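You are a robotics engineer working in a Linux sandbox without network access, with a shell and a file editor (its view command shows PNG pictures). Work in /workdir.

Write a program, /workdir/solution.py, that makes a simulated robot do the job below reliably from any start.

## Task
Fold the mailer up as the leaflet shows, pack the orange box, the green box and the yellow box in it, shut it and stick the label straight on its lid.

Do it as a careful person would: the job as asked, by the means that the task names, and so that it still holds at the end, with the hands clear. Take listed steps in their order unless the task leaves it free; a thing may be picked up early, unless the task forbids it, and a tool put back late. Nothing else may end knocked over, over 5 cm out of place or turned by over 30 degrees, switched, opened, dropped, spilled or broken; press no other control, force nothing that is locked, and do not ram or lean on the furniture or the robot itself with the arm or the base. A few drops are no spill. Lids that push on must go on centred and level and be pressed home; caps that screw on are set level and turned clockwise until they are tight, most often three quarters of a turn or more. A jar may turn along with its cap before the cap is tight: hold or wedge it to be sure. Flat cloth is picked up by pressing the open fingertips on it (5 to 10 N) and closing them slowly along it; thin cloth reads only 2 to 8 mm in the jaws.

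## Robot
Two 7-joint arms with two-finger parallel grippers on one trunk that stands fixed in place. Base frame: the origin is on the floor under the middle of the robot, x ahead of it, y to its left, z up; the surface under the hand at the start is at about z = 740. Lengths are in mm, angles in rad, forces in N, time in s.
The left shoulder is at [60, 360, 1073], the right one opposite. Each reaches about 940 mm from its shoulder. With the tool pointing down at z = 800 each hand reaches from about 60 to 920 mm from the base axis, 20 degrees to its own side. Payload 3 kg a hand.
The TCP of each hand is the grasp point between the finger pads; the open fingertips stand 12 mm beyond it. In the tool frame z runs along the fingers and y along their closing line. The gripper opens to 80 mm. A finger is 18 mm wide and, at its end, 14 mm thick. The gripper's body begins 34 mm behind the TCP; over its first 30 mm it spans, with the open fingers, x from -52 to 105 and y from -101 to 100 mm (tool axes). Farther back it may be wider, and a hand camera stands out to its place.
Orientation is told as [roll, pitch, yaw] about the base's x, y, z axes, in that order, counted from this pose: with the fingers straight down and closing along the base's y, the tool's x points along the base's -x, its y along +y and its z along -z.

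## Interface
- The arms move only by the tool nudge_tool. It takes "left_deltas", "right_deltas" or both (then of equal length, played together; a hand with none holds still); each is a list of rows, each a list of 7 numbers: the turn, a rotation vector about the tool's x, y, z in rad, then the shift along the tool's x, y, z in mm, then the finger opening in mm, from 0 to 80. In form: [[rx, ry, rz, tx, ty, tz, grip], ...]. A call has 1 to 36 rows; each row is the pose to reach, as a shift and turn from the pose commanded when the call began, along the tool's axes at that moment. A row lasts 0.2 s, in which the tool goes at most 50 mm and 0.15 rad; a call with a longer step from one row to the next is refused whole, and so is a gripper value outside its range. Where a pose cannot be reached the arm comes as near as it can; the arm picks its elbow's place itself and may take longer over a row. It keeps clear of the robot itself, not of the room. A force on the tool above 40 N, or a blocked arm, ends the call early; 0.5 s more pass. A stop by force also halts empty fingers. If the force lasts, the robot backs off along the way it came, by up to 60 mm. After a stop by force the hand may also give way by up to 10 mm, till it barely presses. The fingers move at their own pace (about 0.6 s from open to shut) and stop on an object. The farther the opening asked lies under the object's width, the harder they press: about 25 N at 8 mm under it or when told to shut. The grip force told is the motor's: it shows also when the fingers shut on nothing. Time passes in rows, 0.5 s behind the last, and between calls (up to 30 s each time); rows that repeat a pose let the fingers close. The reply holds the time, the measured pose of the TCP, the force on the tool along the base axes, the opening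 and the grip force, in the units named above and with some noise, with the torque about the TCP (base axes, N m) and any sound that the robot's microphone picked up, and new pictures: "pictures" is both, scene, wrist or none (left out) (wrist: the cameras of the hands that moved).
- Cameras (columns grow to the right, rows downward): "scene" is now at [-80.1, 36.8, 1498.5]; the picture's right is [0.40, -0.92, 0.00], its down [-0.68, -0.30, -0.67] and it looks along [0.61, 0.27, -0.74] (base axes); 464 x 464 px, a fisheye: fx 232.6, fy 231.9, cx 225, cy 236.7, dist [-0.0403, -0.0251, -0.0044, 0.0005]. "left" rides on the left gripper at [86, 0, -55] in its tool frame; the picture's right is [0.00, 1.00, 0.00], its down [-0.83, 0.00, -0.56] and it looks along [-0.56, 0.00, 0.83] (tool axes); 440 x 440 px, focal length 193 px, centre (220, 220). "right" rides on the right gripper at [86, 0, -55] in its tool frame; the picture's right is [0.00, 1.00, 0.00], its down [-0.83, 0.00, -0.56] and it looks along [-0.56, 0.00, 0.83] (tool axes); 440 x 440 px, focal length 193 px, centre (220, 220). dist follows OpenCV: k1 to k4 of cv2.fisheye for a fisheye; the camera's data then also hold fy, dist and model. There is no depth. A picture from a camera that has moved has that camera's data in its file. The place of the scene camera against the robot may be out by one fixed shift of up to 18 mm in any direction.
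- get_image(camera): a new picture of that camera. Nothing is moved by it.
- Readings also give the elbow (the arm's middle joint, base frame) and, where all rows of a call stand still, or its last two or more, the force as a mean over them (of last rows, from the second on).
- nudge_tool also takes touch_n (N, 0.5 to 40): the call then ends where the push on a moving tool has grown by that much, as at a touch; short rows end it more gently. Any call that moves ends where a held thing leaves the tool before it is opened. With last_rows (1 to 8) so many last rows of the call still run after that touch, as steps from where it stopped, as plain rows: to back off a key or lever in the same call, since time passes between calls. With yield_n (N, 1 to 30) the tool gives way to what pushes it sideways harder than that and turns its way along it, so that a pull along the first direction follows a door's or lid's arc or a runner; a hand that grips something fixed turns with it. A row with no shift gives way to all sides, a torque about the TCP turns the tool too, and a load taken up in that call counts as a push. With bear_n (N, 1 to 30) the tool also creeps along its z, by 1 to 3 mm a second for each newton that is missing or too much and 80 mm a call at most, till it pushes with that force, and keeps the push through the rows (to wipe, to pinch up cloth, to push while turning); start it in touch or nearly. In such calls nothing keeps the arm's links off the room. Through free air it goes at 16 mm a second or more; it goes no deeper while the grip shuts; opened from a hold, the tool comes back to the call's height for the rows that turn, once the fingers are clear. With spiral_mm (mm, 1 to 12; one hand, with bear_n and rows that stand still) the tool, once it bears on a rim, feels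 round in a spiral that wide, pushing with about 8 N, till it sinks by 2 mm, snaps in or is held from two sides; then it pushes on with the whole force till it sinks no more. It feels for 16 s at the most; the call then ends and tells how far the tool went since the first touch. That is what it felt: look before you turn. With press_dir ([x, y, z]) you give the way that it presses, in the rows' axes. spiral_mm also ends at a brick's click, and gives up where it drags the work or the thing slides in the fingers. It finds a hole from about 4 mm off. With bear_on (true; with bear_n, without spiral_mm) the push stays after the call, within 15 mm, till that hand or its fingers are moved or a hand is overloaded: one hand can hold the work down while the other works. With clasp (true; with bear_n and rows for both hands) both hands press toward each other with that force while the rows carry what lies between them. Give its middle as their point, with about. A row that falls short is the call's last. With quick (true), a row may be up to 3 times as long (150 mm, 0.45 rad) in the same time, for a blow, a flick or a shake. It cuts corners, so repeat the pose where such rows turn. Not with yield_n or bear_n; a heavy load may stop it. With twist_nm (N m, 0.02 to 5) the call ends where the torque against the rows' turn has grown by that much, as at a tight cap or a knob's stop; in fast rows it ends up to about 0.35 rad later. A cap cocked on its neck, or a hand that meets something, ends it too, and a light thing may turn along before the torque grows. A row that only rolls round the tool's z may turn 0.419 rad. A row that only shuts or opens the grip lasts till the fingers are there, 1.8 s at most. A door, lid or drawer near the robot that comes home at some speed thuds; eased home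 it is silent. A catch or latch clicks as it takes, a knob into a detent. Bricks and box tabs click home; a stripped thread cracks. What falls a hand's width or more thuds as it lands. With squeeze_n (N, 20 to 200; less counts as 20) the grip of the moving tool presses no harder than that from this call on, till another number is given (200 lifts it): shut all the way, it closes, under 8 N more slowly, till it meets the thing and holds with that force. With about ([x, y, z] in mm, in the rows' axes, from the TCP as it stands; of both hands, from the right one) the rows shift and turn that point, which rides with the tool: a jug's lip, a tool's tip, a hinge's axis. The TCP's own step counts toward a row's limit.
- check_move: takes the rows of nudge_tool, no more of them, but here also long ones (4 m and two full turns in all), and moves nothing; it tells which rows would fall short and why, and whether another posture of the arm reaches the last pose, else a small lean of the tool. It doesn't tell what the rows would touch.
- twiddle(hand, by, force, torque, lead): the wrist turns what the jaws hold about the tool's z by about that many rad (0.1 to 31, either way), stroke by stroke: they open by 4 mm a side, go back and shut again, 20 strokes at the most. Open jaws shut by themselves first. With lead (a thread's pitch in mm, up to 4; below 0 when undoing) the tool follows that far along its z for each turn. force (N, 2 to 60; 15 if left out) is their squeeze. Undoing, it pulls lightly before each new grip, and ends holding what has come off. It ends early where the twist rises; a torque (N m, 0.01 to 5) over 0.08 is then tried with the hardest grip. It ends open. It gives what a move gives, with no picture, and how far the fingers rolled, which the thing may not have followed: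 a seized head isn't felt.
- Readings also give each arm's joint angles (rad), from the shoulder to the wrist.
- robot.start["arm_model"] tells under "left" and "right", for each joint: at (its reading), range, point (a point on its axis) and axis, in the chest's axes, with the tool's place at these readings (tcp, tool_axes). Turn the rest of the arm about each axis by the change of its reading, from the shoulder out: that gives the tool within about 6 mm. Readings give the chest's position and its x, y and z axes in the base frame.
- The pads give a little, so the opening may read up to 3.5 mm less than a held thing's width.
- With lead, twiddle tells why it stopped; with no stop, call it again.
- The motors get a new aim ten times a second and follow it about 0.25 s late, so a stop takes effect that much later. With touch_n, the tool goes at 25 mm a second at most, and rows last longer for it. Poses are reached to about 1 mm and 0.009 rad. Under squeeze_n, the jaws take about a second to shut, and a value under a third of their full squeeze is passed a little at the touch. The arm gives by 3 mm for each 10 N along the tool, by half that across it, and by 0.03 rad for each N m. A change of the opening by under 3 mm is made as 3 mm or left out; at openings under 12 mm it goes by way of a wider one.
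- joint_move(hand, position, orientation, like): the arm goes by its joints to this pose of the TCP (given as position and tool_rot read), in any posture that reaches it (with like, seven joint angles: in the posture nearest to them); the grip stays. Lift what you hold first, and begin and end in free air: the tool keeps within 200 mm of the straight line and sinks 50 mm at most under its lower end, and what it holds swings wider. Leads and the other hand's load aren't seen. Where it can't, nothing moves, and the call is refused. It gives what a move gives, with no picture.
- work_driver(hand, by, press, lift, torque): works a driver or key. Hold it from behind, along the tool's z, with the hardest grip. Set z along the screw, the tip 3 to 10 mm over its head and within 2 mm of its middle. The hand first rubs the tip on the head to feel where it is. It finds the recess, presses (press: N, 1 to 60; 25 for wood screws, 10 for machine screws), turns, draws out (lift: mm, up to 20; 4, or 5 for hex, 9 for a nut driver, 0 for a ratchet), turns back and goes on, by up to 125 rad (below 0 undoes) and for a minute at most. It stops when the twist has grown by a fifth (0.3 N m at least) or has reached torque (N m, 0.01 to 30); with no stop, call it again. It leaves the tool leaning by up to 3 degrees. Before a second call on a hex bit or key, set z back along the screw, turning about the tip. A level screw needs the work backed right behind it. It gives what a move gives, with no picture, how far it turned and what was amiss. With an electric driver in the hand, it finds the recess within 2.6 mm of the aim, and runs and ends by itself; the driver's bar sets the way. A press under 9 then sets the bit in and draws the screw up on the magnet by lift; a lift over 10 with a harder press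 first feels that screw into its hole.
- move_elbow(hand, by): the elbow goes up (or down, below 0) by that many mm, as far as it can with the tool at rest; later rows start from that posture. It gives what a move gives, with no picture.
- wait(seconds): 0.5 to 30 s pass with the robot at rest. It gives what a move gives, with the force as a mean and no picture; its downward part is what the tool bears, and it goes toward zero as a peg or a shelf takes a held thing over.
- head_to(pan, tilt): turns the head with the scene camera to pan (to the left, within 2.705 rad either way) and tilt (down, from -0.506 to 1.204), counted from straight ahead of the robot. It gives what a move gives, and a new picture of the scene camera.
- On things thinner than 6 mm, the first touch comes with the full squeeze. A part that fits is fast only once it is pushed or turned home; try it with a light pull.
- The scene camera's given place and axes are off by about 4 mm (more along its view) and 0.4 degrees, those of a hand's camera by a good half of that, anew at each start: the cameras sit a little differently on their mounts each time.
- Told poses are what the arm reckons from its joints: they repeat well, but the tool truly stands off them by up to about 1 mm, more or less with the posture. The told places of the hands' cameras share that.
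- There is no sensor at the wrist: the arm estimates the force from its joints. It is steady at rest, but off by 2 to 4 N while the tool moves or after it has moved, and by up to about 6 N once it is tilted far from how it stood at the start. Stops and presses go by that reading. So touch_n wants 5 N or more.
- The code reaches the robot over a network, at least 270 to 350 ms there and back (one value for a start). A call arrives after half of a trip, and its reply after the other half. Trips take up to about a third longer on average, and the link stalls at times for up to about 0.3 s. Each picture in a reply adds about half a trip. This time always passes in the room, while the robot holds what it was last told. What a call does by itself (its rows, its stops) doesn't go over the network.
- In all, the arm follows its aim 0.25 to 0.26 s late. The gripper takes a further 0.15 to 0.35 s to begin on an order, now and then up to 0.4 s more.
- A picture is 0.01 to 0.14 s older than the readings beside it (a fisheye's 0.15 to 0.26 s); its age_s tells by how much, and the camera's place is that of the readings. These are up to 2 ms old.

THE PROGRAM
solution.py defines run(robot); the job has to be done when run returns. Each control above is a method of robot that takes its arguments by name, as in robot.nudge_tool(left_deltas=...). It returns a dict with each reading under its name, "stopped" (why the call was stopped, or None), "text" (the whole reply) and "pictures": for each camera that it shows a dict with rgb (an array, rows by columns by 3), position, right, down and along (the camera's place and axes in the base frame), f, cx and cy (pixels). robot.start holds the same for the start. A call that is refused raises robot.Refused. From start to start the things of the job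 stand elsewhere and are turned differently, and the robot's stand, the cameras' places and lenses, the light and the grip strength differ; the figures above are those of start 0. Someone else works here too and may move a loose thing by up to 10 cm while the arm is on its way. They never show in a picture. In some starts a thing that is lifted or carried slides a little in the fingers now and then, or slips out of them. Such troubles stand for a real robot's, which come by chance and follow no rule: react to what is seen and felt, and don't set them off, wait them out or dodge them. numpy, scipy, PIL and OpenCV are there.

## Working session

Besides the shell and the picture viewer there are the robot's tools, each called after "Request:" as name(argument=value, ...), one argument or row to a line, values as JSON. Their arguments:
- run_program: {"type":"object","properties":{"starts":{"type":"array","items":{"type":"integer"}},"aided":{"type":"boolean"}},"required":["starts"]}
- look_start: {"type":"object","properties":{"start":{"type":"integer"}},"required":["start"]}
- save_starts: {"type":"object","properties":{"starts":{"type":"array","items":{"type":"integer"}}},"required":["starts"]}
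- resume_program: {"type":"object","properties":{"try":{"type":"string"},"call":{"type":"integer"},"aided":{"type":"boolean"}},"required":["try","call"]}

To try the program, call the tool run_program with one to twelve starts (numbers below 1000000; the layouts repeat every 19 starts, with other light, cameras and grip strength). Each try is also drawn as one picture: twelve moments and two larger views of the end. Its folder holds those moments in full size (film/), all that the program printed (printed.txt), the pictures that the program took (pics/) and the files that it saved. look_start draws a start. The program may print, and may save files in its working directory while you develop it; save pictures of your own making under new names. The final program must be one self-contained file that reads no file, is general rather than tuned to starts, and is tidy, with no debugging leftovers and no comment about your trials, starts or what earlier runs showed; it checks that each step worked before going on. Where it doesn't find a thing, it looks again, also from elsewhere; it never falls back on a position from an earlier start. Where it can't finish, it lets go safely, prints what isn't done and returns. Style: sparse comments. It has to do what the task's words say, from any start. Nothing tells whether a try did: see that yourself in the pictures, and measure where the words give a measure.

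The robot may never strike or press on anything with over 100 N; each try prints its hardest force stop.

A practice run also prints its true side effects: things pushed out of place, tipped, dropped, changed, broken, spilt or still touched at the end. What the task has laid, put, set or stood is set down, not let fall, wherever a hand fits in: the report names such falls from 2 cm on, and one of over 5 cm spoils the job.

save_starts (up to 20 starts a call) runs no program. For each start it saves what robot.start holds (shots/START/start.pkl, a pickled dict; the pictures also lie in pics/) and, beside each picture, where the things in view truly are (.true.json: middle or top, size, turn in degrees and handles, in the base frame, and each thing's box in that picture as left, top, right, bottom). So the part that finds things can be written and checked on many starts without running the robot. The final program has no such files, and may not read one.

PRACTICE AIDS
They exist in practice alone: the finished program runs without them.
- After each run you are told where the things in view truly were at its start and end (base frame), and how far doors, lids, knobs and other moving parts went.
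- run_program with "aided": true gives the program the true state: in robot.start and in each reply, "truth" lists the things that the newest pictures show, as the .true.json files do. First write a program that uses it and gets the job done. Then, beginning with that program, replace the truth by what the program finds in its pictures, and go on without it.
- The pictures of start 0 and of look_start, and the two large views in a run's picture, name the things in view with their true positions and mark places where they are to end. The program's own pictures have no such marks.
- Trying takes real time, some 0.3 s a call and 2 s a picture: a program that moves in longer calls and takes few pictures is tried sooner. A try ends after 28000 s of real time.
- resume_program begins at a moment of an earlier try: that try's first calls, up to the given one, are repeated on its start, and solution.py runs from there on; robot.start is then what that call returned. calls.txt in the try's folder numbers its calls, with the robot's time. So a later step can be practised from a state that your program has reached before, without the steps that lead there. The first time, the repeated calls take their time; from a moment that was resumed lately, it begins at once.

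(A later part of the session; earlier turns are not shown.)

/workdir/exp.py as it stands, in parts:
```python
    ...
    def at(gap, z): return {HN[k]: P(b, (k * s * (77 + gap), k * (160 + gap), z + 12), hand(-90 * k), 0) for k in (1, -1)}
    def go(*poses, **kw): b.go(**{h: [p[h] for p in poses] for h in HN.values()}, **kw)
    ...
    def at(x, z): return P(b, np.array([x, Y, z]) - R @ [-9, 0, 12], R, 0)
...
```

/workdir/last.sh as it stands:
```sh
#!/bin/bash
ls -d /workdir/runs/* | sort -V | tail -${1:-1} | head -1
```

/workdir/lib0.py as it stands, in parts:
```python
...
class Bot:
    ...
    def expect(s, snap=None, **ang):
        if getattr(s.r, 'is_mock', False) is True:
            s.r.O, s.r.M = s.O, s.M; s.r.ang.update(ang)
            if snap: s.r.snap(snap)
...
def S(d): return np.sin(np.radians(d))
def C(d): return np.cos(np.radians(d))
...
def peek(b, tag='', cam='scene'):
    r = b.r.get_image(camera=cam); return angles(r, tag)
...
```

View /workdir/v/a.png

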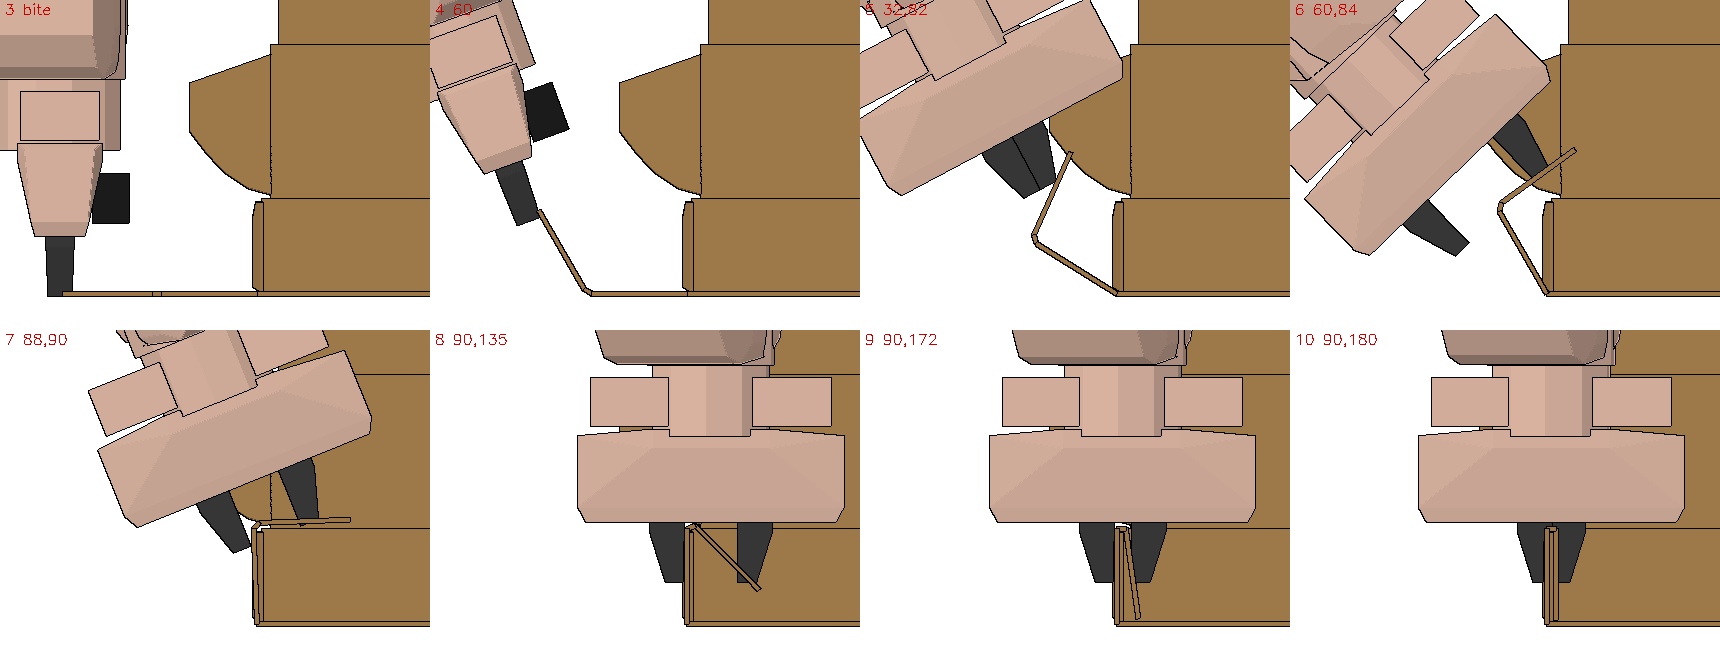

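```bash
cd /workdir && cat lib0.py && cat exp.py
```

```text
import numpy as np, cv2, pickle
from scipy.spatial.transform import Rotation as Rot
np.set_printoptions(precision=1, suppress=True, linewidth=200)
R0 = np.diag([-1.0, 1.0, -1.0])
def rot(axis, deg):
    a = {'x': [1, 0, 0], 'y': [0, 1, 0], 'z': [0, 0, 1]}[axis] if isinstance(axis, str) else axis
    a = np.array(a, float)
    return Rot.from_rotvec(a / np.linalg.norm(a) * np.radians(deg)).as_matrix()
def L(*a):
    with open('log.txt', 'a') as f: print(*a, file=f)
def split(R):
    z = R[:, 2]; a = np.cross([0, 0, -1.], z); s = np.linalg.norm(a)
    lean = a * np.arctan2(s, -z[2]) / max(s, 1e-12)
    T = Rot.from_rotvec(-lean).as_matrix() @ R @ R0.T
    return np.r_[lean[:2], np.arctan2(T[1, 0], T[0, 0])]
def join(v): return Rot.from_rotvec([v[0], v[1], 0]).as_matrix() @ Rot.from_rotvec([0, 0, v[2]]).as_matrix() @ R0
class Bot:
    def __init__(s, robot):
        s.mock = getattr(robot, 'is_mock', False) is True; s.r = robot; s.last = robot.start; s.cmd = {}; s.grip = {}
        for h in ('left', 'right'):
            s.cmd[h] = s.pose(h); s.grip[h] = min(80.0, s.last[h + '_width'])
    def pose(s, h):
        return np.array(s.last[h + '_position'], float), Rot.from_euler('xyz', s.last[h + '_tool_rot']).as_matrix() @ R0
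    def show(s, hs=('left', 'right')):
        f = lambda v: ','.join(f'{x:.0f}' for x in v); g = lambda v: ','.join(f'{x:.1f}' for x in v)
        L(f"t={s.last['clock']:.0f}", *[f"{h[0]}({f(s.loc(s.pose(h)[0]))}) e({g(s.M.T @ (s.pose(h)[0] - s.cmd[h][0]))}) F({f(s.M.T @ np.array(s.last[h + '_ft_force']))}) w{s.last[h + '_width']:.0f}" for h in hs], (s.last['stopped'] or '')[:70], [l[:200] for l in s.last['text'].split('\n') if not l.startswith(('clock','left_','right_','chest','head','left joints','right joints','stopped','truth'))] or '')
    def expect(s, snap=None, **ang):
        if getattr(s.r, 'is_mock', False) is True:
            s.r.O, s.r.M = s.O, s.M; s.r.ang.update(ang)
            if snap: s.r.snap(snap)
    M = np.eye(3); O = np.zeros(3); dense = None
    def loc(s, p): return s.M.T @ (np.array(p) - s.O)
    def W(s, x, y, z): return s.O + s.M @ np.array([x, y, z], float)
    def go(s, step=40, turn=0.13, log=True, **kw):
        paths = {h: kw.pop(h) for h in ('left', 'right') if h in kw}
        n = len(next(iter(paths.values())))
        rows = {h: [] for h in paths}
        cur = {h: (*s.cmd[h], s.grip[h]) for h in paths}
        for i in range(n):
            tgt = {}
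            k = 1
            for h in paths:
                w = paths[h][i]
                p = cur[h][0] if w[0] is None else np.array(w[0], float)
                R = cur[h][1] if w[1] is None else w[1]
                g = cur[h][2] if len(w) < 3 or w[2] is None else w[2]
                rv = split(R) - split(cur[h][1])
                k = max(k, int(np.ceil(np.linalg.norm(p - cur[h][0]) / step)), int(np.ceil(np.linalg.norm(rv) * 1.1 / turn)))
                tgt[h] = (p, R, g, rv)
            for h in paths:
                p, R, g, rv = tgt[h]
                for j in range(1, k + 1):
                    rows[h].append((cur[h][0] + (p - cur[h][0]) * j / k, join(split(cur[h][1]) + rv * j / k), g))
                cur[h] = (p, R, g)
        N = len(next(iter(rows.values())))
        pics = kw.pop('pictures', s.dense)
        for a in range(0, N, 36):
            args = dict(kw)
            for h in paths:
                p0, Rc = s.cmd[h]
                args[h + '_deltas'] = [[*map(float, Rot.from_matrix(Rc.T @ R).as_rotvec()), *map(float, Rc.T @ (p - p0)), float(g)] for p, R, g in rows[h][a:a + 36]]
            if pics and a + 36 >= N: args['pictures'] = pics
            s.last = s.r.nudge_tool(**args)
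            for h in paths:
                p, R, g = rows[h][a:a + 36][-1]
                s.cmd[h] = (p, R); s.grip[h] = g
                if s.last['stopped'] or 'out of reach' in s.last['text'] or 'bear_n' in kw or 'yield_n' in kw or np.linalg.norm(s.pose(h)[0] - p) > 16:
                    s.cmd[h] = s.pose(h)
            if log: s.show()
            if 'pictures' in args and not s.mock: angles(s.last)
            if s.last['stopped'] and 'passed its limit' in s.last['stopped']: raise RuntimeError(s.last['stopped'])
            if s.last['stopped']: break
        return s.last
Ct = np.array([[0,1,0],[-0.8277,0,-0.5612],[-0.5612,0,0.8277]]).T
def campose(c, look, right=None):
    look = np.array(look, float); look /= np.linalg.norm(look)
    if right is None:
        right = np.cross([0,0,1], look)
    right = np.array(right, float); right -= look*(right@look); right /= np.linalg.norm(right)
    down = np.cross(look, right)
    R = np.array([right, down, look]).T @ Ct.T
    return np.array(c) - R @ np.array([86,0,-55.]), R
SHORT = {'front wall': 'F', 'back wall': 'B', 'lid': 'lid', 'tuck flap': 'tuck', **{f'{a} {k}': a[0] + v for a in ('left', 'right') for k, v in {'front ear': 'FE', 'back ear': 'BE', 'outer wall': 'O', 'wall top': 'T', 'inner wall': 'I', 'lid wing': 'W'}.items()}}
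def angles(r, tag=''):
    out = {}
    for t in r.get('truth') or []:
        if 'now' in t: out[SHORT.get(t['name'][7:], t['name'])] = t['now']
        elif t['name'] == 'mailer': out['M'] = (t['centre'], t['yaw'], t['tilt'])
    L('   ', tag, *[f'{k}={v}' for k, v in sorted(out.items()) if k == 'M' or abs(v) > 1.4])
    return out
def truth_frame(b):
    T = {t['name'][7:]: t for t in b.r.start['truth']}
    ref = {'left inner wall': (0, 214.2), 'right inner wall': (0, -214.2), 'left back ear': (96.5, 122.9), 'right back ear': (96.5, -122.9), 'left front ear': (-96.5, 122.9), 'right front ear': (-96.5, -122.9),
           'left outer wall': (0, 135), 'right outer wall': (0, -135), 'left wall top': (0, 174.9), 'right wall top': (0, -174.9), 'lid': (194.4, 0), 'back wall': (98, 0), 'front wall': (-98, 0), '': (0, 0), 'left lid wing': (194.5, 114.6), 'right lid wing': (194.5, -114.6)}
    names = [t['name'] for t in b.r.start['truth']]
    K = [k for k in ref if ('mailer ' + k).strip() in names]
    A = np.array([complex(*ref[k]) for k in K]); B = np.array([complex(*[t for t in b.r.start['truth'] if t['name'] == ('mailer ' + k).strip()][0]['centre'][:2]) for k in K])
    z = np.sum((B - B.mean()) * np.conj(A - A.mean())); z /= abs(z); o = B.mean() - z * A.mean()
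    b.M = rot('z', np.degrees(np.angle(z))); b.O = np.array([o.real, o.imag, 740.])
    return b.M

def hand(cam=180, lean=0, tilt=0):
    a = np.radians(lean)
    return rot([-np.sin(a), np.cos(a), 0], tilt) @ rot('z', cam - 180) @ R0
def corners(R, g=0):
    return np.array([[sx * 9, sy * (g / 2 + t), 12] for sx in (-1, 1) for sy in (-1, 1) for t in (0, 14)]) @ R.T
def S(d): return np.sin(np.radians(d))
def C(d): return np.cos(np.radians(d))
def P(b, p, R, g=None): return (b.W(*p), b.M @ R, g)
def low(R, g, x, y, z):
    c = corners(R, g); k = c[:, 2] < c[:, 2].min() + 0.5
    return np.array([x, y, z]) - c[k].mean(0)
def peek(b, tag='', cam='scene'):
    r = b.r.get_image(camera=cam); return angles(r, tag)
def retruth(b):
    r = b.r.get_image(camera='scene')
    if getattr(b.r, 'is_mock', False) is True: return
    T = {t['name']: t for t in r['truth']}
    if 'mailer' not in T: L('no mailer in truth', list(T)); return
    m = T['mailer']; yaw = (m['yaw'] + 180) % 180 - 90
    K = {'mailer left outer wall': (0, 98.5), 'mailer right outer wall': (0, -98.5), 'mailer back wall': (61.5, 0), 'mailer front wall': (-61.5, 0)}
    A = [0j] + [complex(*v) for k, v in K.items() if k in T]; B = [complex(*m['centre'][:2])] + [complex(*T[k]['pivot'][:2]) for k in K if k in T]
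    A, B = np.array(A), np.array(B)
    z = np.sum((B - B.mean()) * np.conj(A - A.mean())) + 1e4 * np.exp(1j * np.radians(yaw)); z /= abs(z); o = B.mean() - z * A.mean()
    b.M = rot('z', np.degrees(np.angle(z))); b.O = np.array([o.real, o.imag, 740.])
    L('frame', b.O, round(np.degrees(np.angle(z)), 1)); angles(r)
def touch(R, g, pt, n, soft=1.0):
    n = np.array(n, float); c = corners(R, g); d = -c @ n; w = np.exp((d - d.max()) / soft); m = w @ c / w.sum()
    return np.array(pt, float) - m + n * (d.max() + m @ n)
HN = {1: 'left', -1: 'right'}
def press(b, h, x, y, R, g=80, depth=10):
    b.go(**{h: [P(b, low(R, g, x, y, 7), R, g)]})
    b.go(**{h: [P(b, low(R, g, x, y, 3 - depth), R, g)]}, step=1.6)
def cage(b, x, y):
    s = 1 if np.arctan2(b.M[1, 0], b.M[0, 0]) > 0 else -1
    def at(gap, z): return {HN[k]: P(b, (k * s * (77 + gap), k * (160 + gap), z + 12), hand(-90 * k), 0) for k in (1, -1)}
    def go(*poses, **kw): b.go(**{h: [p[h] for p in poses] for h in HN.values()}, **kw)
    go(at(8, 120), at(8, 8)); go(at(8, 0.5), at(0.3, 0.5), step=2.5); b.expect('cage')
    O0, a0 = b.O.copy(), np.degrees(np.arctan2(b.M[1, 0], b.M[0, 0])); O1 = np.array([x, y, 740.])
    n = int(max(np.linalg.norm(O1 - O0) / 8, abs(a0) / 2)) + 1; path = []
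    for t in np.arange(1, n + 1) / n:
        b.O, b.M = O0 + t * (O1 - O0), rot('z', a0 * (1 - t)); path.append(at(0.3, 0.5))
    b.expect(); go(*path, at(0.3, 0.5), at(0.3, 0.5), at(3, 0.5), at(5, 10), at(5, 100))
def front(b):
    H, U = 'right', 'left'
    RH = hand(180, 0, 40); Y = 60; YH = -45; XH = 33; R = hand(180, 180, 20)
    def at(x, z): return P(b, np.array([x, Y, z]) - R @ [-9, 0, 12], R, 0)
    b.go(**{H: [P(b, low(RH, 80, XH, YH, 80), RH, 80)], U: [at(-150, 100)]})
    b.go(**{H: [P(b, low(RH, 80, XH, YH, 7), RH, 80)], U: [at(-145, -13)]})
    b.go(**{H: [P(b, low(RH, 80, XH, YH, -4), RH, 80), P(b, low(RH, 80, XH - 3, YH, -8), RH, 80)], U: [at(-131, -13)] * 2}, step=1.6)
    def tip(th):
        r = np.interp(th, [0, 25, 50, 70, 90], [70.5, 70.5, 71, 71, 60])
        e = np.array([-61.5 - r * C(th) - 1.5 * S(th), Y, 1.5 + r * S(th) - 1.5 * C(th)]) + R[:, 2] * np.interp(th, [0, 70, 90], [13, 13, 0])
        return at(e[0], e[2])
    b.expect(F=150)
    b.go(**{U: [tip(t) for t in [*range(0, 140, 5), *range(140, 157, 2)]]}); b.expect('F'); peek(b, 'F', U)
    b.r.wait(seconds=8)
    b.go(**{U: [tip(t) for t in range(150, 69, -10)] + [at(-105, 80), at(-105, 150)]})
    b.expect(F=86); peek(b, 'rel', U)
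    b.go(**{H: [P(b, low(RH, 80, XH, YH, 100), RH, 80)]})
def edge(b, k, x, y0, ln, th, d, dz=0, cam=-1):
    R = hand(90 * k * cam, 90 * k, np.interp(th, [8, 50], [0, 20]))
    return P(b, np.array([x, k * (y0 + (ln - d) * C(th) + 1.5 * S(th)), 1.5 + (ln - d) * S(th) - 1.5 * C(th) + dz]) - R @ [-9 * cam, 0, 12], R, 0)
def wing(b, bite=4.0):
    def at(k, th, d, dz=0): return edge(b, k, 205, 87.5, 62.5, th, d, dz)
    def both(*poses, **kw): b.go(**{HN[k]: [at(k, *p) for p in poses] for k in (1, -1)}, **kw)
    both((0, -8, 130), (0, -8, 8)); both((0, -8, 0), (0, bite, 0), (0, bite, 0), step=2.5); b.expect('clasp')
    b.go(right=[at(-1, t, np.interp(t, [30, 70], [bite, 2])) for t in range(3, 61, 3)]); peek(b, 'clasp', 'right')
    b.go(right=[at(-1, t, -4, -3) for t in range(54, 15, -8)] + [at(-1, 20, -15, 0), at(-1, 20, -15, 100)], left=[at(1, 0, 2, 0), at(1, 0, 0, 0)] + [at(1, 0, -2, 0)] * 3 + [at(1, 0, -10, 2), at(1, 0, -10, 130)]); b.expect(rW=27)
def behind(b, th, az, tilt, y, rad, dz=0):
    R = hand(az + 180, az, tilt); n = np.array([S(th), 0, -C(th)])
    p = touch(R, 0, np.array([61.5 + rad * C(th), y, 1.5 + rad * S(th)]) + 1.5 * n, n, 3)
    p[2] = max(p[2], 0.8 - corners(R)[:, 2].min()) + dz
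    return P(b, p, R, 0)
def back(b):
    R = hand(90, -90, 50)
    def at(th, y=-103, dz=0): return P(b, np.array([75.5 + 118 * C(th) - 12 * S(th), y, 2.3 + 118 * S(th) + 12 * C(th) + dz]) - R @ [9, 0, 12], R, 0)
    RH = hand(); XH = -28; YH = 20
    b.go(left=[P(b, (XH, YH, 160), RH, 80)], right=[at(0, -165, 80)])
    b.go(left=[P(b, (XH, YH, 19), RH, 80)], right=[at(0, -152, 2)])
    b.go(left=[P(b, (XH, YH, 6), RH, 80)], right=[at(0, -130)], step=1.8)
    b.go(right=[at(0)], step=4); b.expect('hook', rW=45)
    b.go(right=[at(t) for t in range(4, 113, 4)]); b.expect('B95', B=100, lid=0); peek(b, 'B100', 'right')
    b.go(right=[at(t) for t in range(104, 23, -8)] + [at(24, -190)]); b.expect(B=31, rW=34)
def back2(b):
    K = np.array([[18, -80, 60, -76, 118], [30, -78, 65, -76, 108], [45, -75, 70, -76, 100], [60, -72, 72, -76, 95], [105, -70, 72, -76, 95], [125, -62, 62, -76, 88], [150, -58, 55, -76, 85]])
    def at(th, dy=0):
        az, tilt, y, rad = [np.interp(th, K[:, 0], c) for c in K.T[1:]]
        return behind(b, th, az, tilt, y + dy, rad)
    RH = hand(90, 90, 20); XH = -28; YH = 20
    b.go(left=[P(b, (XH, YH, 30), hand(), 80), P(b, (XH, YH, 130), hand(), 80), P(b, (XH, 195, 150), hand(), 80), P(b, (0, 195, 150), RH, 80)])
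    press(b, 'left', 0, 190, RH)
    b.go(right=[at(18, -110), at(18)]); b.expect('in')
    b.go(right=[at(t) for t in [*range(20, 125, 4), *range(127, 149, 3)]]); b.expect('B148', B=145)
    b.r.wait(seconds=8); peek(b, 'B', 'right')
    b.go(right=[at(t) for t in range(140, 55, -8)] + [at(56, -140)]); b.expect(B=82, rW=35)
    R = hand(90, -90, 70)
    def tip(x, y, z): return P(b, np.array([x, y, z]) - R @ [0, 0, 12], R, 0)
    b.go(right=[tip(100, -220, 140), tip(0, -200, 140), tip(0, -118, 140), tip(78, -118, 135)], step=20); peek(b, 'back', 'left')
    b.go(right=[tip(30, -125, 135), tip(0, -220, 140)]); b.expect(B=72); peek(b, 'parked', 'left')
def hold(b, k):
    RH = hand(90 * k, 90 * k, 20)
    b.go(**{HN[k]: [P(b, (0, 250 * k, 150), RH, 80)]}); press(b, HN[k], 0, 190 * k, RH)
def unhold(b, k):
    RH = hand(90 * k, 90 * k, 20)
    b.go(**{HN[k]: [P(b, (0, 200 * k, 60), RH, 80), P(b, (0, 270 * k, 150), RH, 80)]})
def ears(b, k):
    h = HN[k]; n = h[0]
    def at(x, y, z, g, tilt=50):
        R = hand(-90 * k, 90 * k, tilt)
        return P(b, np.array([x, k * y, z]) - R @ [9, 0, 12], R, g)
    go = lambda *p, **kw: b.go(**{h: list(p)}, **kw)
    go(at(-105, 200, 90, 0), at(-105, 165, 21, 0), at(-105, 132, 21, 0)); b.expect('e0')
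    go(at(-70, 136, 21, 0), at(-50, 130, 21, 0), at(-36, 116, 21, 0), at(-32, 99, 21, 0), step=8); b.expect('e1', **{n + 'FE': 85})
    go(at(-32, 165, 21, 80)); b.expect(**{n + 'FE': 40})
    go(at(40, 165, 21, 80), at(40, 140, 21, 80), step=20); b.expect('e2')
    go(at(0, 138, 21, 80), at(0, 120, 21, 50), at(0, 95, 21, 40), step=8); b.expect('e3', **{n + 'FE': 90, n + 'BE': 90})
    go(at(0, 76, 22, 40), at(0, 76, 22, 76), at(0, 76, 22, 76), step=5); b.expect('e4', **{n + 'FE': 148, n + 'BE': 148})
    b.r.wait(seconds=3)
    go(at(0, 130, 30, 50), at(0, 200, 80, 50), step=15); b.expect(**{n + 'FE': 82, n + 'BE': 82})
    b.dense = None
def upright(b):
    R = hand(-90, 90, 60)
    def tip(x, y, z): return P(b, np.array([x, y, z]) - R @ [0, 0, 12], R, 0)
    b.go(left=[tip(-110, 170, 70), tip(-110, 80, 55), tip(-78, 80, 55), tip(-75, 80, 55), tip(-95, 80, 55), tip(-95, 200, 90)], step=15); b.expect(F=87)
    b.go(left=[tip(150, 200, 135), tip(150, 135, 135), tip(100, 135, 135), tip(76, 135, 135), tip(120, 135, 135), tip(120, 230, 135)], step=15); b.expect(B=85); peek(b, 'up', 'scene')
def roll(b, k):
    h = HN[k]; n = h[0]
    go = lambda *p, **kw: b.go(**{h: list(p)}, **kw)
    def at(th, d, dz=0): return edge(b, k, 0, 176, 72, th, d, dz, cam=1)
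    go(at(0, -8, 130), at(0, -8, 8)); go(at(0, -8, 0), at(0, 7, 0), at(0, 7, 0), step=2.5); b.expect('bite')
    b.dense = 'wrist'
    go(*[at(t, np.interp(t, [20, 60], [7, 3])) for t in range(3, 61, 3)]); b.expect('60', **{n + 'T': 30, n + 'I': 30})
    def tip(y, z, tilt, g, cam=180):
        R = hand(180 - k * (180 - cam), 90 * k, tilt); c = corners(R, g); w = np.exp(-k * c[:, 1] / 1.5)
        return P(b, np.array([-5, k * y, z]) - w @ c / w.sum() * [0, 1, 1], R, g)
    def at(O, chi, rho, tilt, g, cam=180):
        D = O + chi
        return tip(98.5 + 73 * C(O) + 6.8 * C(O + chi / 2) + rho * C(D) + 1.5 * S(D), 1.5 + 73 * S(O) + 6.8 * S(O + chi / 2) + rho * S(D) - 1.5 * C(D), tilt, g, cam)
    def ex(O, chi): b.expect(f'{O},{chi}', **{n + 'O': O, n + 'T': chi / 2, n + 'I': chi / 2})
    go(at(3, 80, 50, 20, 0, 90), at(12, 82, 45, 20, 0, 100), at(22, 82, 45, 22, 0, 140), at(32, 82, 45, 28, 0), step=6); ex(32, 82)
    go(at(40, 82, 45, 35, 70), at(50, 82, 45, 42, 70), at(60, 84, 45, 44, 70), step=6); ex(60, 84)
    go(at(72, 86, 45, 38, 70), at(72, 86, 45, 38, 42), at(80, 88, 45, 30, 42), at(88, 90, 45, 22, 42), step=6); ex(88, 90)
    def straddle(z, tilt, g, gap=1):
        R = hand(180, 90 * k, tilt)
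        return P(b, np.array([-5, k * (100 + gap), z]) - R @ [0, k * g / 2, 12], R, g)
    go(straddle(50, 10, 42), straddle(34, 0, 42), step=4); ex(90, 135)
    go(*[straddle(34, 0, g) for g in (36, 30, 24, 18, 14)], step=3); ex(90, 172)
    go(straddle(34, 0, 10, 0), straddle(34, 0, 0, -5), straddle(34, 0, 0, -5), straddle(34, 0, 0, -5), straddle(34, 0, 0, -5), step=3); ex(90, 180)
    go(straddle(34, 0, 40, 15), straddle(34, 0, 40, 15), straddle(34, 0, 40, 15), straddle(110, 0, 40, 15), step=20)
    b.dense = None
def park(b):
    b.go(left=[P(b, (0, 300, 260), hand())], right=[P(b, (0, -300, 260), hand())]); retruth(b)
def setup(b, O, yaw, ang, **poses):
    b.O = np.array([*O, 740.]); b.M = rot('z', yaw)
    if b.mock:
        b.expect(**ang); b.r.check = False; b.go(**{h: [P(b, *p)] for h, p in poses.items()}); b.r.check = True
def run(robot):
    b = Bot(robot)
    setup(b, (501.5, 66.3), 0, dict(F=90, lFE=-26, rFE=-26), left=((-116, 60, 158), hand(180, 180, 20), 0), right=((34, -45, 115), hand(180, 0, 40), 80))
    wing(b); back(b); back2(b)
    ears(b, -1); unhold(b, 1)
    b.go(right=[P(b, (0, -270, 160), hand(90, -90, 30))], left=[P(b, (0, 290, 170), hand(-90, 90, 30))]); retruth(b)
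    hold(b, -1); ears(b, 1); upright(b); roll(b, 1)
    unhold(b, -1)
    park(b)
```

```bash
cd /workdir; ls runs | tail -5
```

```text
023_start0
024_start0
025_start0
026_start0
027_start0
```

Request:
resume_program(
  try="018_start0",
  call=14,
  aided=true,
)

```text
start 0: the program crashed; ended at 75 s after 9 calls; force stops 1, the hardest at 40 N; side effects: sk box is still touched; sk box right dust is still touched; picture: runs/028_start0/film.png
truly, at the start (base frame, mm): mailer middle [523.0, 65.0, 741.0], turned -95.0 degrees; orange box middle [584.0, -273.0, 756.0], turned -84.0 degrees; mailer inside top [527.0, 64.0, 743.0], turned -95.0 degrees; green box middle [668.0, -269.0, 756.0], turned -91.0 degrees; yellow box middle [752.0, -264.0, 756.0], turned -85.0 degrees; label middle [661.0, 444.0, 815.0], turned -91.0 degrees; mailer left back ear middle [629.0, 179.0, 741.0], turned to 0.0 degrees (shut 90.0, open 0.0); mailer left outer wall middle [534.0, 199.0, 741.0], turned to 0.0 degrees (shut 90.0, open 0.0); mailer left wall top middle [537.0, 239.0, 741.0], turned to 0.0 degrees (shut 90.0, open 0.0); mailer left inner wall middle [540.0, 278.0, 741.0], turned to 0.0 degrees (shut 90.0, open 0.0); mailer left lid wing middle [726.0, 163.0, 741.0], turned to 0.0 degrees (shut 90.0, open 0.0); mailer right inner wall middle [506.0, -149.0, 741.0], turned to 0.0 degrees (shut 90.0, open 0.0); mailer back wall middle [621.0, 57.0, 741.0], turned to -0.0 degrees (shut 90.0, open 0.0); service kit board middle [669.0, -268.0, 744.0], turned -87.0 degrees; mailer left front ear middle [437.0, 195.0, 741.0], turned to -0.0 degrees (shut 90.0, open 0.0); mailer right wall top middle [509.0, -110.0, 741.0], turned to 0.0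 degrees (shut 90.0, open 0.0)
truly, at the end (base frame, mm): mailer middle [501.0, 66.0, 741.0], turned -90.0 degrees; orange box middle [584.0, -273.0, 756.0], turned -84.0 degrees; mailer inside top [505.0, 66.0, 743.0], turned -90.0 degrees; green box middle [668.0, -269.0, 756.0], turned -91.0 degrees; yellow box middle [752.0, -264.0, 756.0], turned -85.0 degrees; label middle [661.0, 444.0, 815.0], turned -91.0 degrees; mailer right lid wing middle [696.0, -45.0, 755.0], turned to 29.4 degrees (shut 90.0, open 0.0); mailer front wall middle [440.0, 66.0, 778.0], turned to 90.4 degrees (shut 90.0, open 0.0); mailer right back ear middle [598.0, -57.0, 742.0], turned to 0.0 degrees (shut 90.0, open 0.0); mailer left front ear middle [428.0, 186.0, 777.0], turned to -26.2 degrees (shut 90.0, open 0.0); mailer left outer wall middle [501.0, 201.0, 742.0], turned to 0.0 degrees (shut 90.0, open 0.0); mailer back wall middle [599.0, 66.0, 742.0], turned to 0.0 degrees (shut 90.0, open 0.0); mailer lid middle [696.0, 66.0, 742.0], turned to -0.0 degrees (shut 90.0, open 0.0); mailer right front ear middle [428.0, -54.0, 777.0], turned to -26.2 degrees (shut 90.0, open 0.0); mailer left wall top middle [501.0, 241.0, 742.0], turned to 0.0 degrees (shut 90.0, open 0.0); mailer right outer wall middle [501.0, -69.0, 742.0], turned to 0.0 degrees (shut 90.0, open 0.0)
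truly, parts that move: mailer left back ear turns from 90 (shut) to 0 (open) degrees: 0 at the start, 0 to 0 on the way, 0 at the end; mailer left outer wall turns from 90 (shut) to 0 (open) degrees: 0 at the start, 0 to 0 on the way, 0 at the end; mailer left wall top turns from 90 (shut) to 0 (open) degrees: 0 at the start, 0 to 0 on the way, 0 at the end; mailer left inner wall turns from 90 (shut) to 0 (open) degrees: 0 at the start, 0 to 0 on the way, 0 at the end; mailer left lid wing turns from 90 (shut) to 0 (open) degrees: 0 at the start, 0 to 0 on the way, 0 at the end; mailer right inner wall turns from 90 (shut) to 0 (open) degrees: 0 at the start, 0 to 0 on the way, 0 at the end; mailer back wall turns from 90 (shut) to 0 (open) degrees: -0 at the start, -0 to -0 on the way, 0 at the end; mailer left front ear turns from 90 (shut) to 0 (open) degrees: -0 at the start, -49.6 to 0.2 on the way, -26.2 at the end
Traceback (most recent call last):
  File "solution.py", line 261, in run
    wing(b); back(b); back2(b)
             ~~~~^^^
  File "solution.py", line 182, in back
    b.go(right=[at(0)], step=4); b.expect('hook', rW=45)
    ~~~~^^^^^^^^^^^^^^^^^^^^^^^
  File "solution.py", line 71, in go
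    if s.last['stopped'] and 'passed its limit' in s.last['stopped']: raise RuntimeError(s.last['stopped'])
                                                                      ^^^^^^^^^^^^^^^^^^^^^^^^^^^^^^^^^^^^^
RuntimeError: stopped in row 3 (right hand): the force on the tool passed its limit at 40 N (the readings are from after the stop); the commanded pose is now the measured one
```

```bash
cd /workdir && cat > lv.sh <<'E'
#!/bin/bash
d=${1:-$(./last.sh)}
cut -c1-220 $d/log.txt | awk '/^t=/{p=$0;next}{if(p)print p;p="";print}END{if(p)print p}'
E
chmod +x lv.sh; cut -c1-220 $(./last.sh)/log.txt; ls $(./last.sh)/pics $(./last.sh)/film
```

```text
t=52 l(204,166,21) e(-0.8,-0.9,0.6) F(1,0,-1) w0 r(205,-167,19) e(0.3,0.1,-0.6) F(-1,1,-1) w0  
t=55 l(204,159,13) e(-0.7,4.4,1.0) F(0,9,0) w0 r(206,-160,13) e(0.6,-4.9,0.8) F(-4,-11,4) w0  
t=60 l(204,160,13) e(-0.6,4.6,1.0) F(0,9,0) w0 r(207,-134,64) e(1.6,-2.2,3.6) F(0,-5,6) w0  
    clasp M=([502.0, 65.0, 742.0], -90.0, 0) rW=58.5
t=64 l(204,168,142) e(-0.8,-0.6,-0.3) F(2,1,2) w0 r(205,-171,138) e(-0.2,-0.3,0.1) F(-1,-1,0) w0  
t=68 l(-29,20,159) e(-0.6,-0.3,-1.0) F(3,2,1) w80 r(193,-179,95) e(-0.1,1.4,-0.2) F(4,2,-1) w0  
t=70 l(-29,19,18) e(-1.2,-1.0,-0.6) F(0,-2,-1) w80 r(194,-167,18) e(0.1,0.3,0.5) F(4,1,-0) w0  
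t=74 l(-28,20,15) e(-0.4,-0.5,8.6) F(-6,4,24) w80 r(193,-145,15) e(-0.5,-0.3,0.1) F(4,2,0) w0  
t=75 l(-28,19,15) e(-0.5,-0.7,8.8) F(0,-1,1) w80 r(194,-140,15) e(0.0,0.0,0.0) F(4,1,0) w0 stopped in row 3 (right hand): the force on the tool passed its limit  ['stops so far: 1, the hardest at 40 N']
/workdir/runs/028_start0/film:
00_0s.png
01_7s.png
02_14s.png
03_21s.png
04_29s.png
05_39s.png
06_44s.png
07_52s.png
08_60s.png
09_68s.png
10_74s.png
11_75s.png

/workdir/runs/028_start0/pics:
027_right.json
027_right.png
```

```bash
cd /workdir && cat runs/028_start0/calls.txt | tail -8 | cut -c1-300; grep -n "" runs/025_start0/log.txt | cut -c1-200 | head -14; cat runs/025_start0/calls.txt | cut -c1-120 | sed -n 15,28p
```

```text
16 55.3 s nudge_tool
17 60.2 s nudge_tool
18 60.6 s get_image
19 64.4 s nudge_tool
20 68.2 s nudge_tool
21 70.0 s nudge_tool
22 73.6 s nudge_tool
23 75.2 s nudge_tool
1:t=68 l(-28,21,158) e(-0.3,0.8,-1.5) F(2,0,-1) w80 r(196,-179,96) e(0.0,0.5,0.4) F(3,2,-1) w0  
2:t=69 l(-28,21,18) e(-0.2,0.8,-0.8) F(1,-0,1) w80 r(196,-167,19) e(0.4,-0.1,1.2) F(3,1,-0) w0  
3:t=73 l(-28,21,14) e(0.4,0.9,8.4) F(-7,5,27) w80 r(195,-145,15) e(-0.7,0.2,-0.1) F(3,1,-1) w0  
4:t=75 l(-28,21,14) e(0.5,0.8,8.4) F(-7,5,27) w80 r(196,-119,16) e(0.0,-0.0,0.1) F(2,-0,-0) w0  
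5:t=82 l(-27,21,15) e(1.2,0.8,8.6) F(-6,4,26) w80 r(20,-109,124) e(0.2,-0.5,0.9) F(5,0,-2) w0  
6:    B100 B=96.9 F=90.4 M=([502.0, 67.0, 741.0], -90.0, 0) lFE=-26.2 lid=4.3 rFE=-26.2 rW=80.9
7:t=87 l(-27,21,15) e(1.3,0.7,8.6) F(-5,4,26) w80 r(181,-205,61) e(0.4,0.1,-0.3) F(3,1,-1) w0  
8:t=92 l(0,196,149) e(0.2,1.3,-1.2) F(0,0,-1) w80 r(181,-205,61) e(0.6,0.1,-0.3) F(4,2,-1) w0  
9:t=94 l(1,186,20) e(0.7,0.7,-1.3) F(1,1,0) w80 r(181,-204,61) e(0.5,0.4,-0.2) F(2,1,-2) w0  
10:t=97 l(0,186,17) e(0.5,0.7,9.3) F(-6,-0,30) w80 r(180,-205,61) e(0.1,0.1,0.1) F(2,1,-2) w0  
11:t=99 l(1,186,17) e(0.6,0.7,9.2) F(-6,-1,30) w80 r(186,-90,32) e(0.2,-0.7,-0.8) F(4,2,-1) w0  
12:     B=29.8 M=([502.0, 67.0, 742.0], -90.0, 0) lFE=-26.2 rW=41.7
13:t=104 l(1,186,17) e(0.7,0.7,9.2) F(-6,-0,30) w80 r(78,-82,98) e(0.1,0.4,-0.5) F(7,3,-2) w0  
14:     B=92.0 M=([502.0, 67.0, 746.0], -90.0, 1) lFE=-26.2 rW=41.6
15 51.6 s nudge_tool
16 54.5 s nudge_tool
17 59.7 s nudge_tool
18 60.1 s get_image
19 63.9 s nudge_tool
20 67.6 s nudge_tool
21 69.3 s nudge_tool
22 73.0 s nudge_tool
23 75.3 s nudge_tool
24 82.0 s nudge_tool
25 82.4 s get_image
26 87.0 s nudge_tool
27 92.5 s nudge_tool
28 94.2 s nudge_tool
```

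View /workdir/runs/028_start0/film.png

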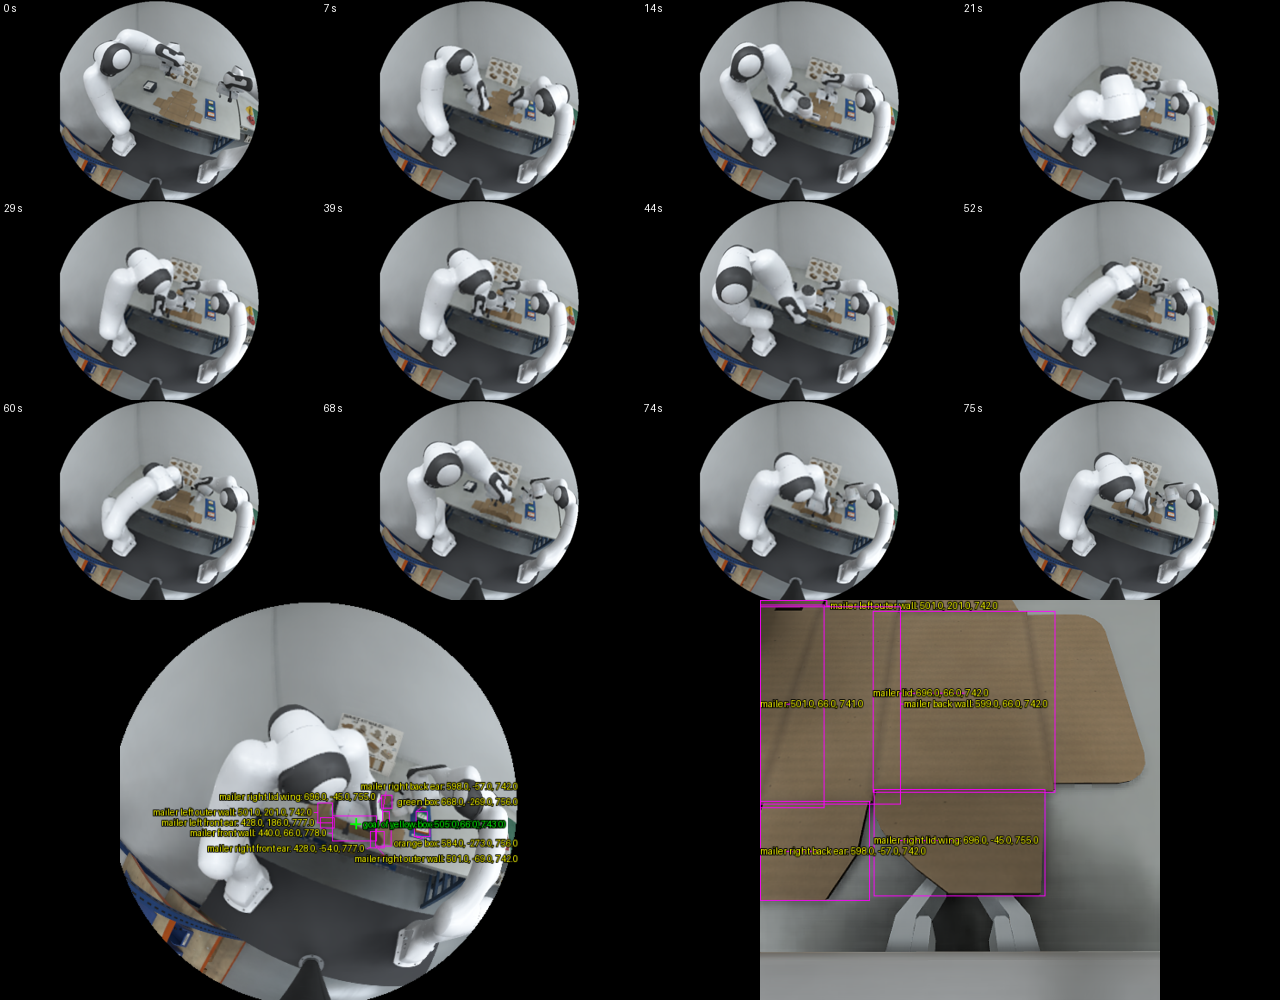

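```bash
cd /workdir && python3 - <<'E'
s=open('exp.py').read()
s=s.replace("b.go(right=[at(-1, t, np.interp(t, [30, 70], [bite, 2])) for t in range(3, 61, 3)]); peek(b, 'clasp', 'right')","b.go(right=[at(-1, t, np.interp(t, [30, 60, 80], [bite, 3, 7])) for t in range(3, 88, 3)]); peek(b, 'clasp', 'right')")
s=s.replace("b.go(right=[at(-1, t, -4, -3) for t in range(54, 15, -8)] + [at(-1, 20, -15, 0), at(-1, 20, -15, 100)], left=[at(1, 0, 2, 0), at(1, 0, 0, 0)] + [at(1, 0, -2, 0)] * 3 + [at(1, 0, -10, 2), at(1, 0, -10, 130)]); b.expect(rW=27)",
"b.go(right=[at(-1, t, d) for t, d in ((78, 6), (68, 2), (58, -3), (48, -8), (40, -15))] + [at(-1, 30, -20, 10), at(-1, 30, -20, 100)], left=[at(1, 0, 2, 0), at(1, 0, 0, 0)] + [at(1, 0, -2, 0)] * 3 + [at(1, 0, -10, 2), at(1, 0, -10, 130)]); b.expect(rW=42)")
s=s.replace("75.5 + 118 * C(th) - 12 * S(th), y, 2.3 + 118 * S(th)","75.5 + 124 * C(th) - 12 * S(th), y, 2.3 + 124 * S(th)")
open('exp.py','w').write(s)
E
cat mk.sh; cat lib0.py exp.py > solution.py
```

```text
#!/bin/bash
cd /workdir; cat lib0.py exp.py > solution.py
for s in "$@"; do echo start $s; python3 mock.py $s 2>&1 | tail -40; done
```

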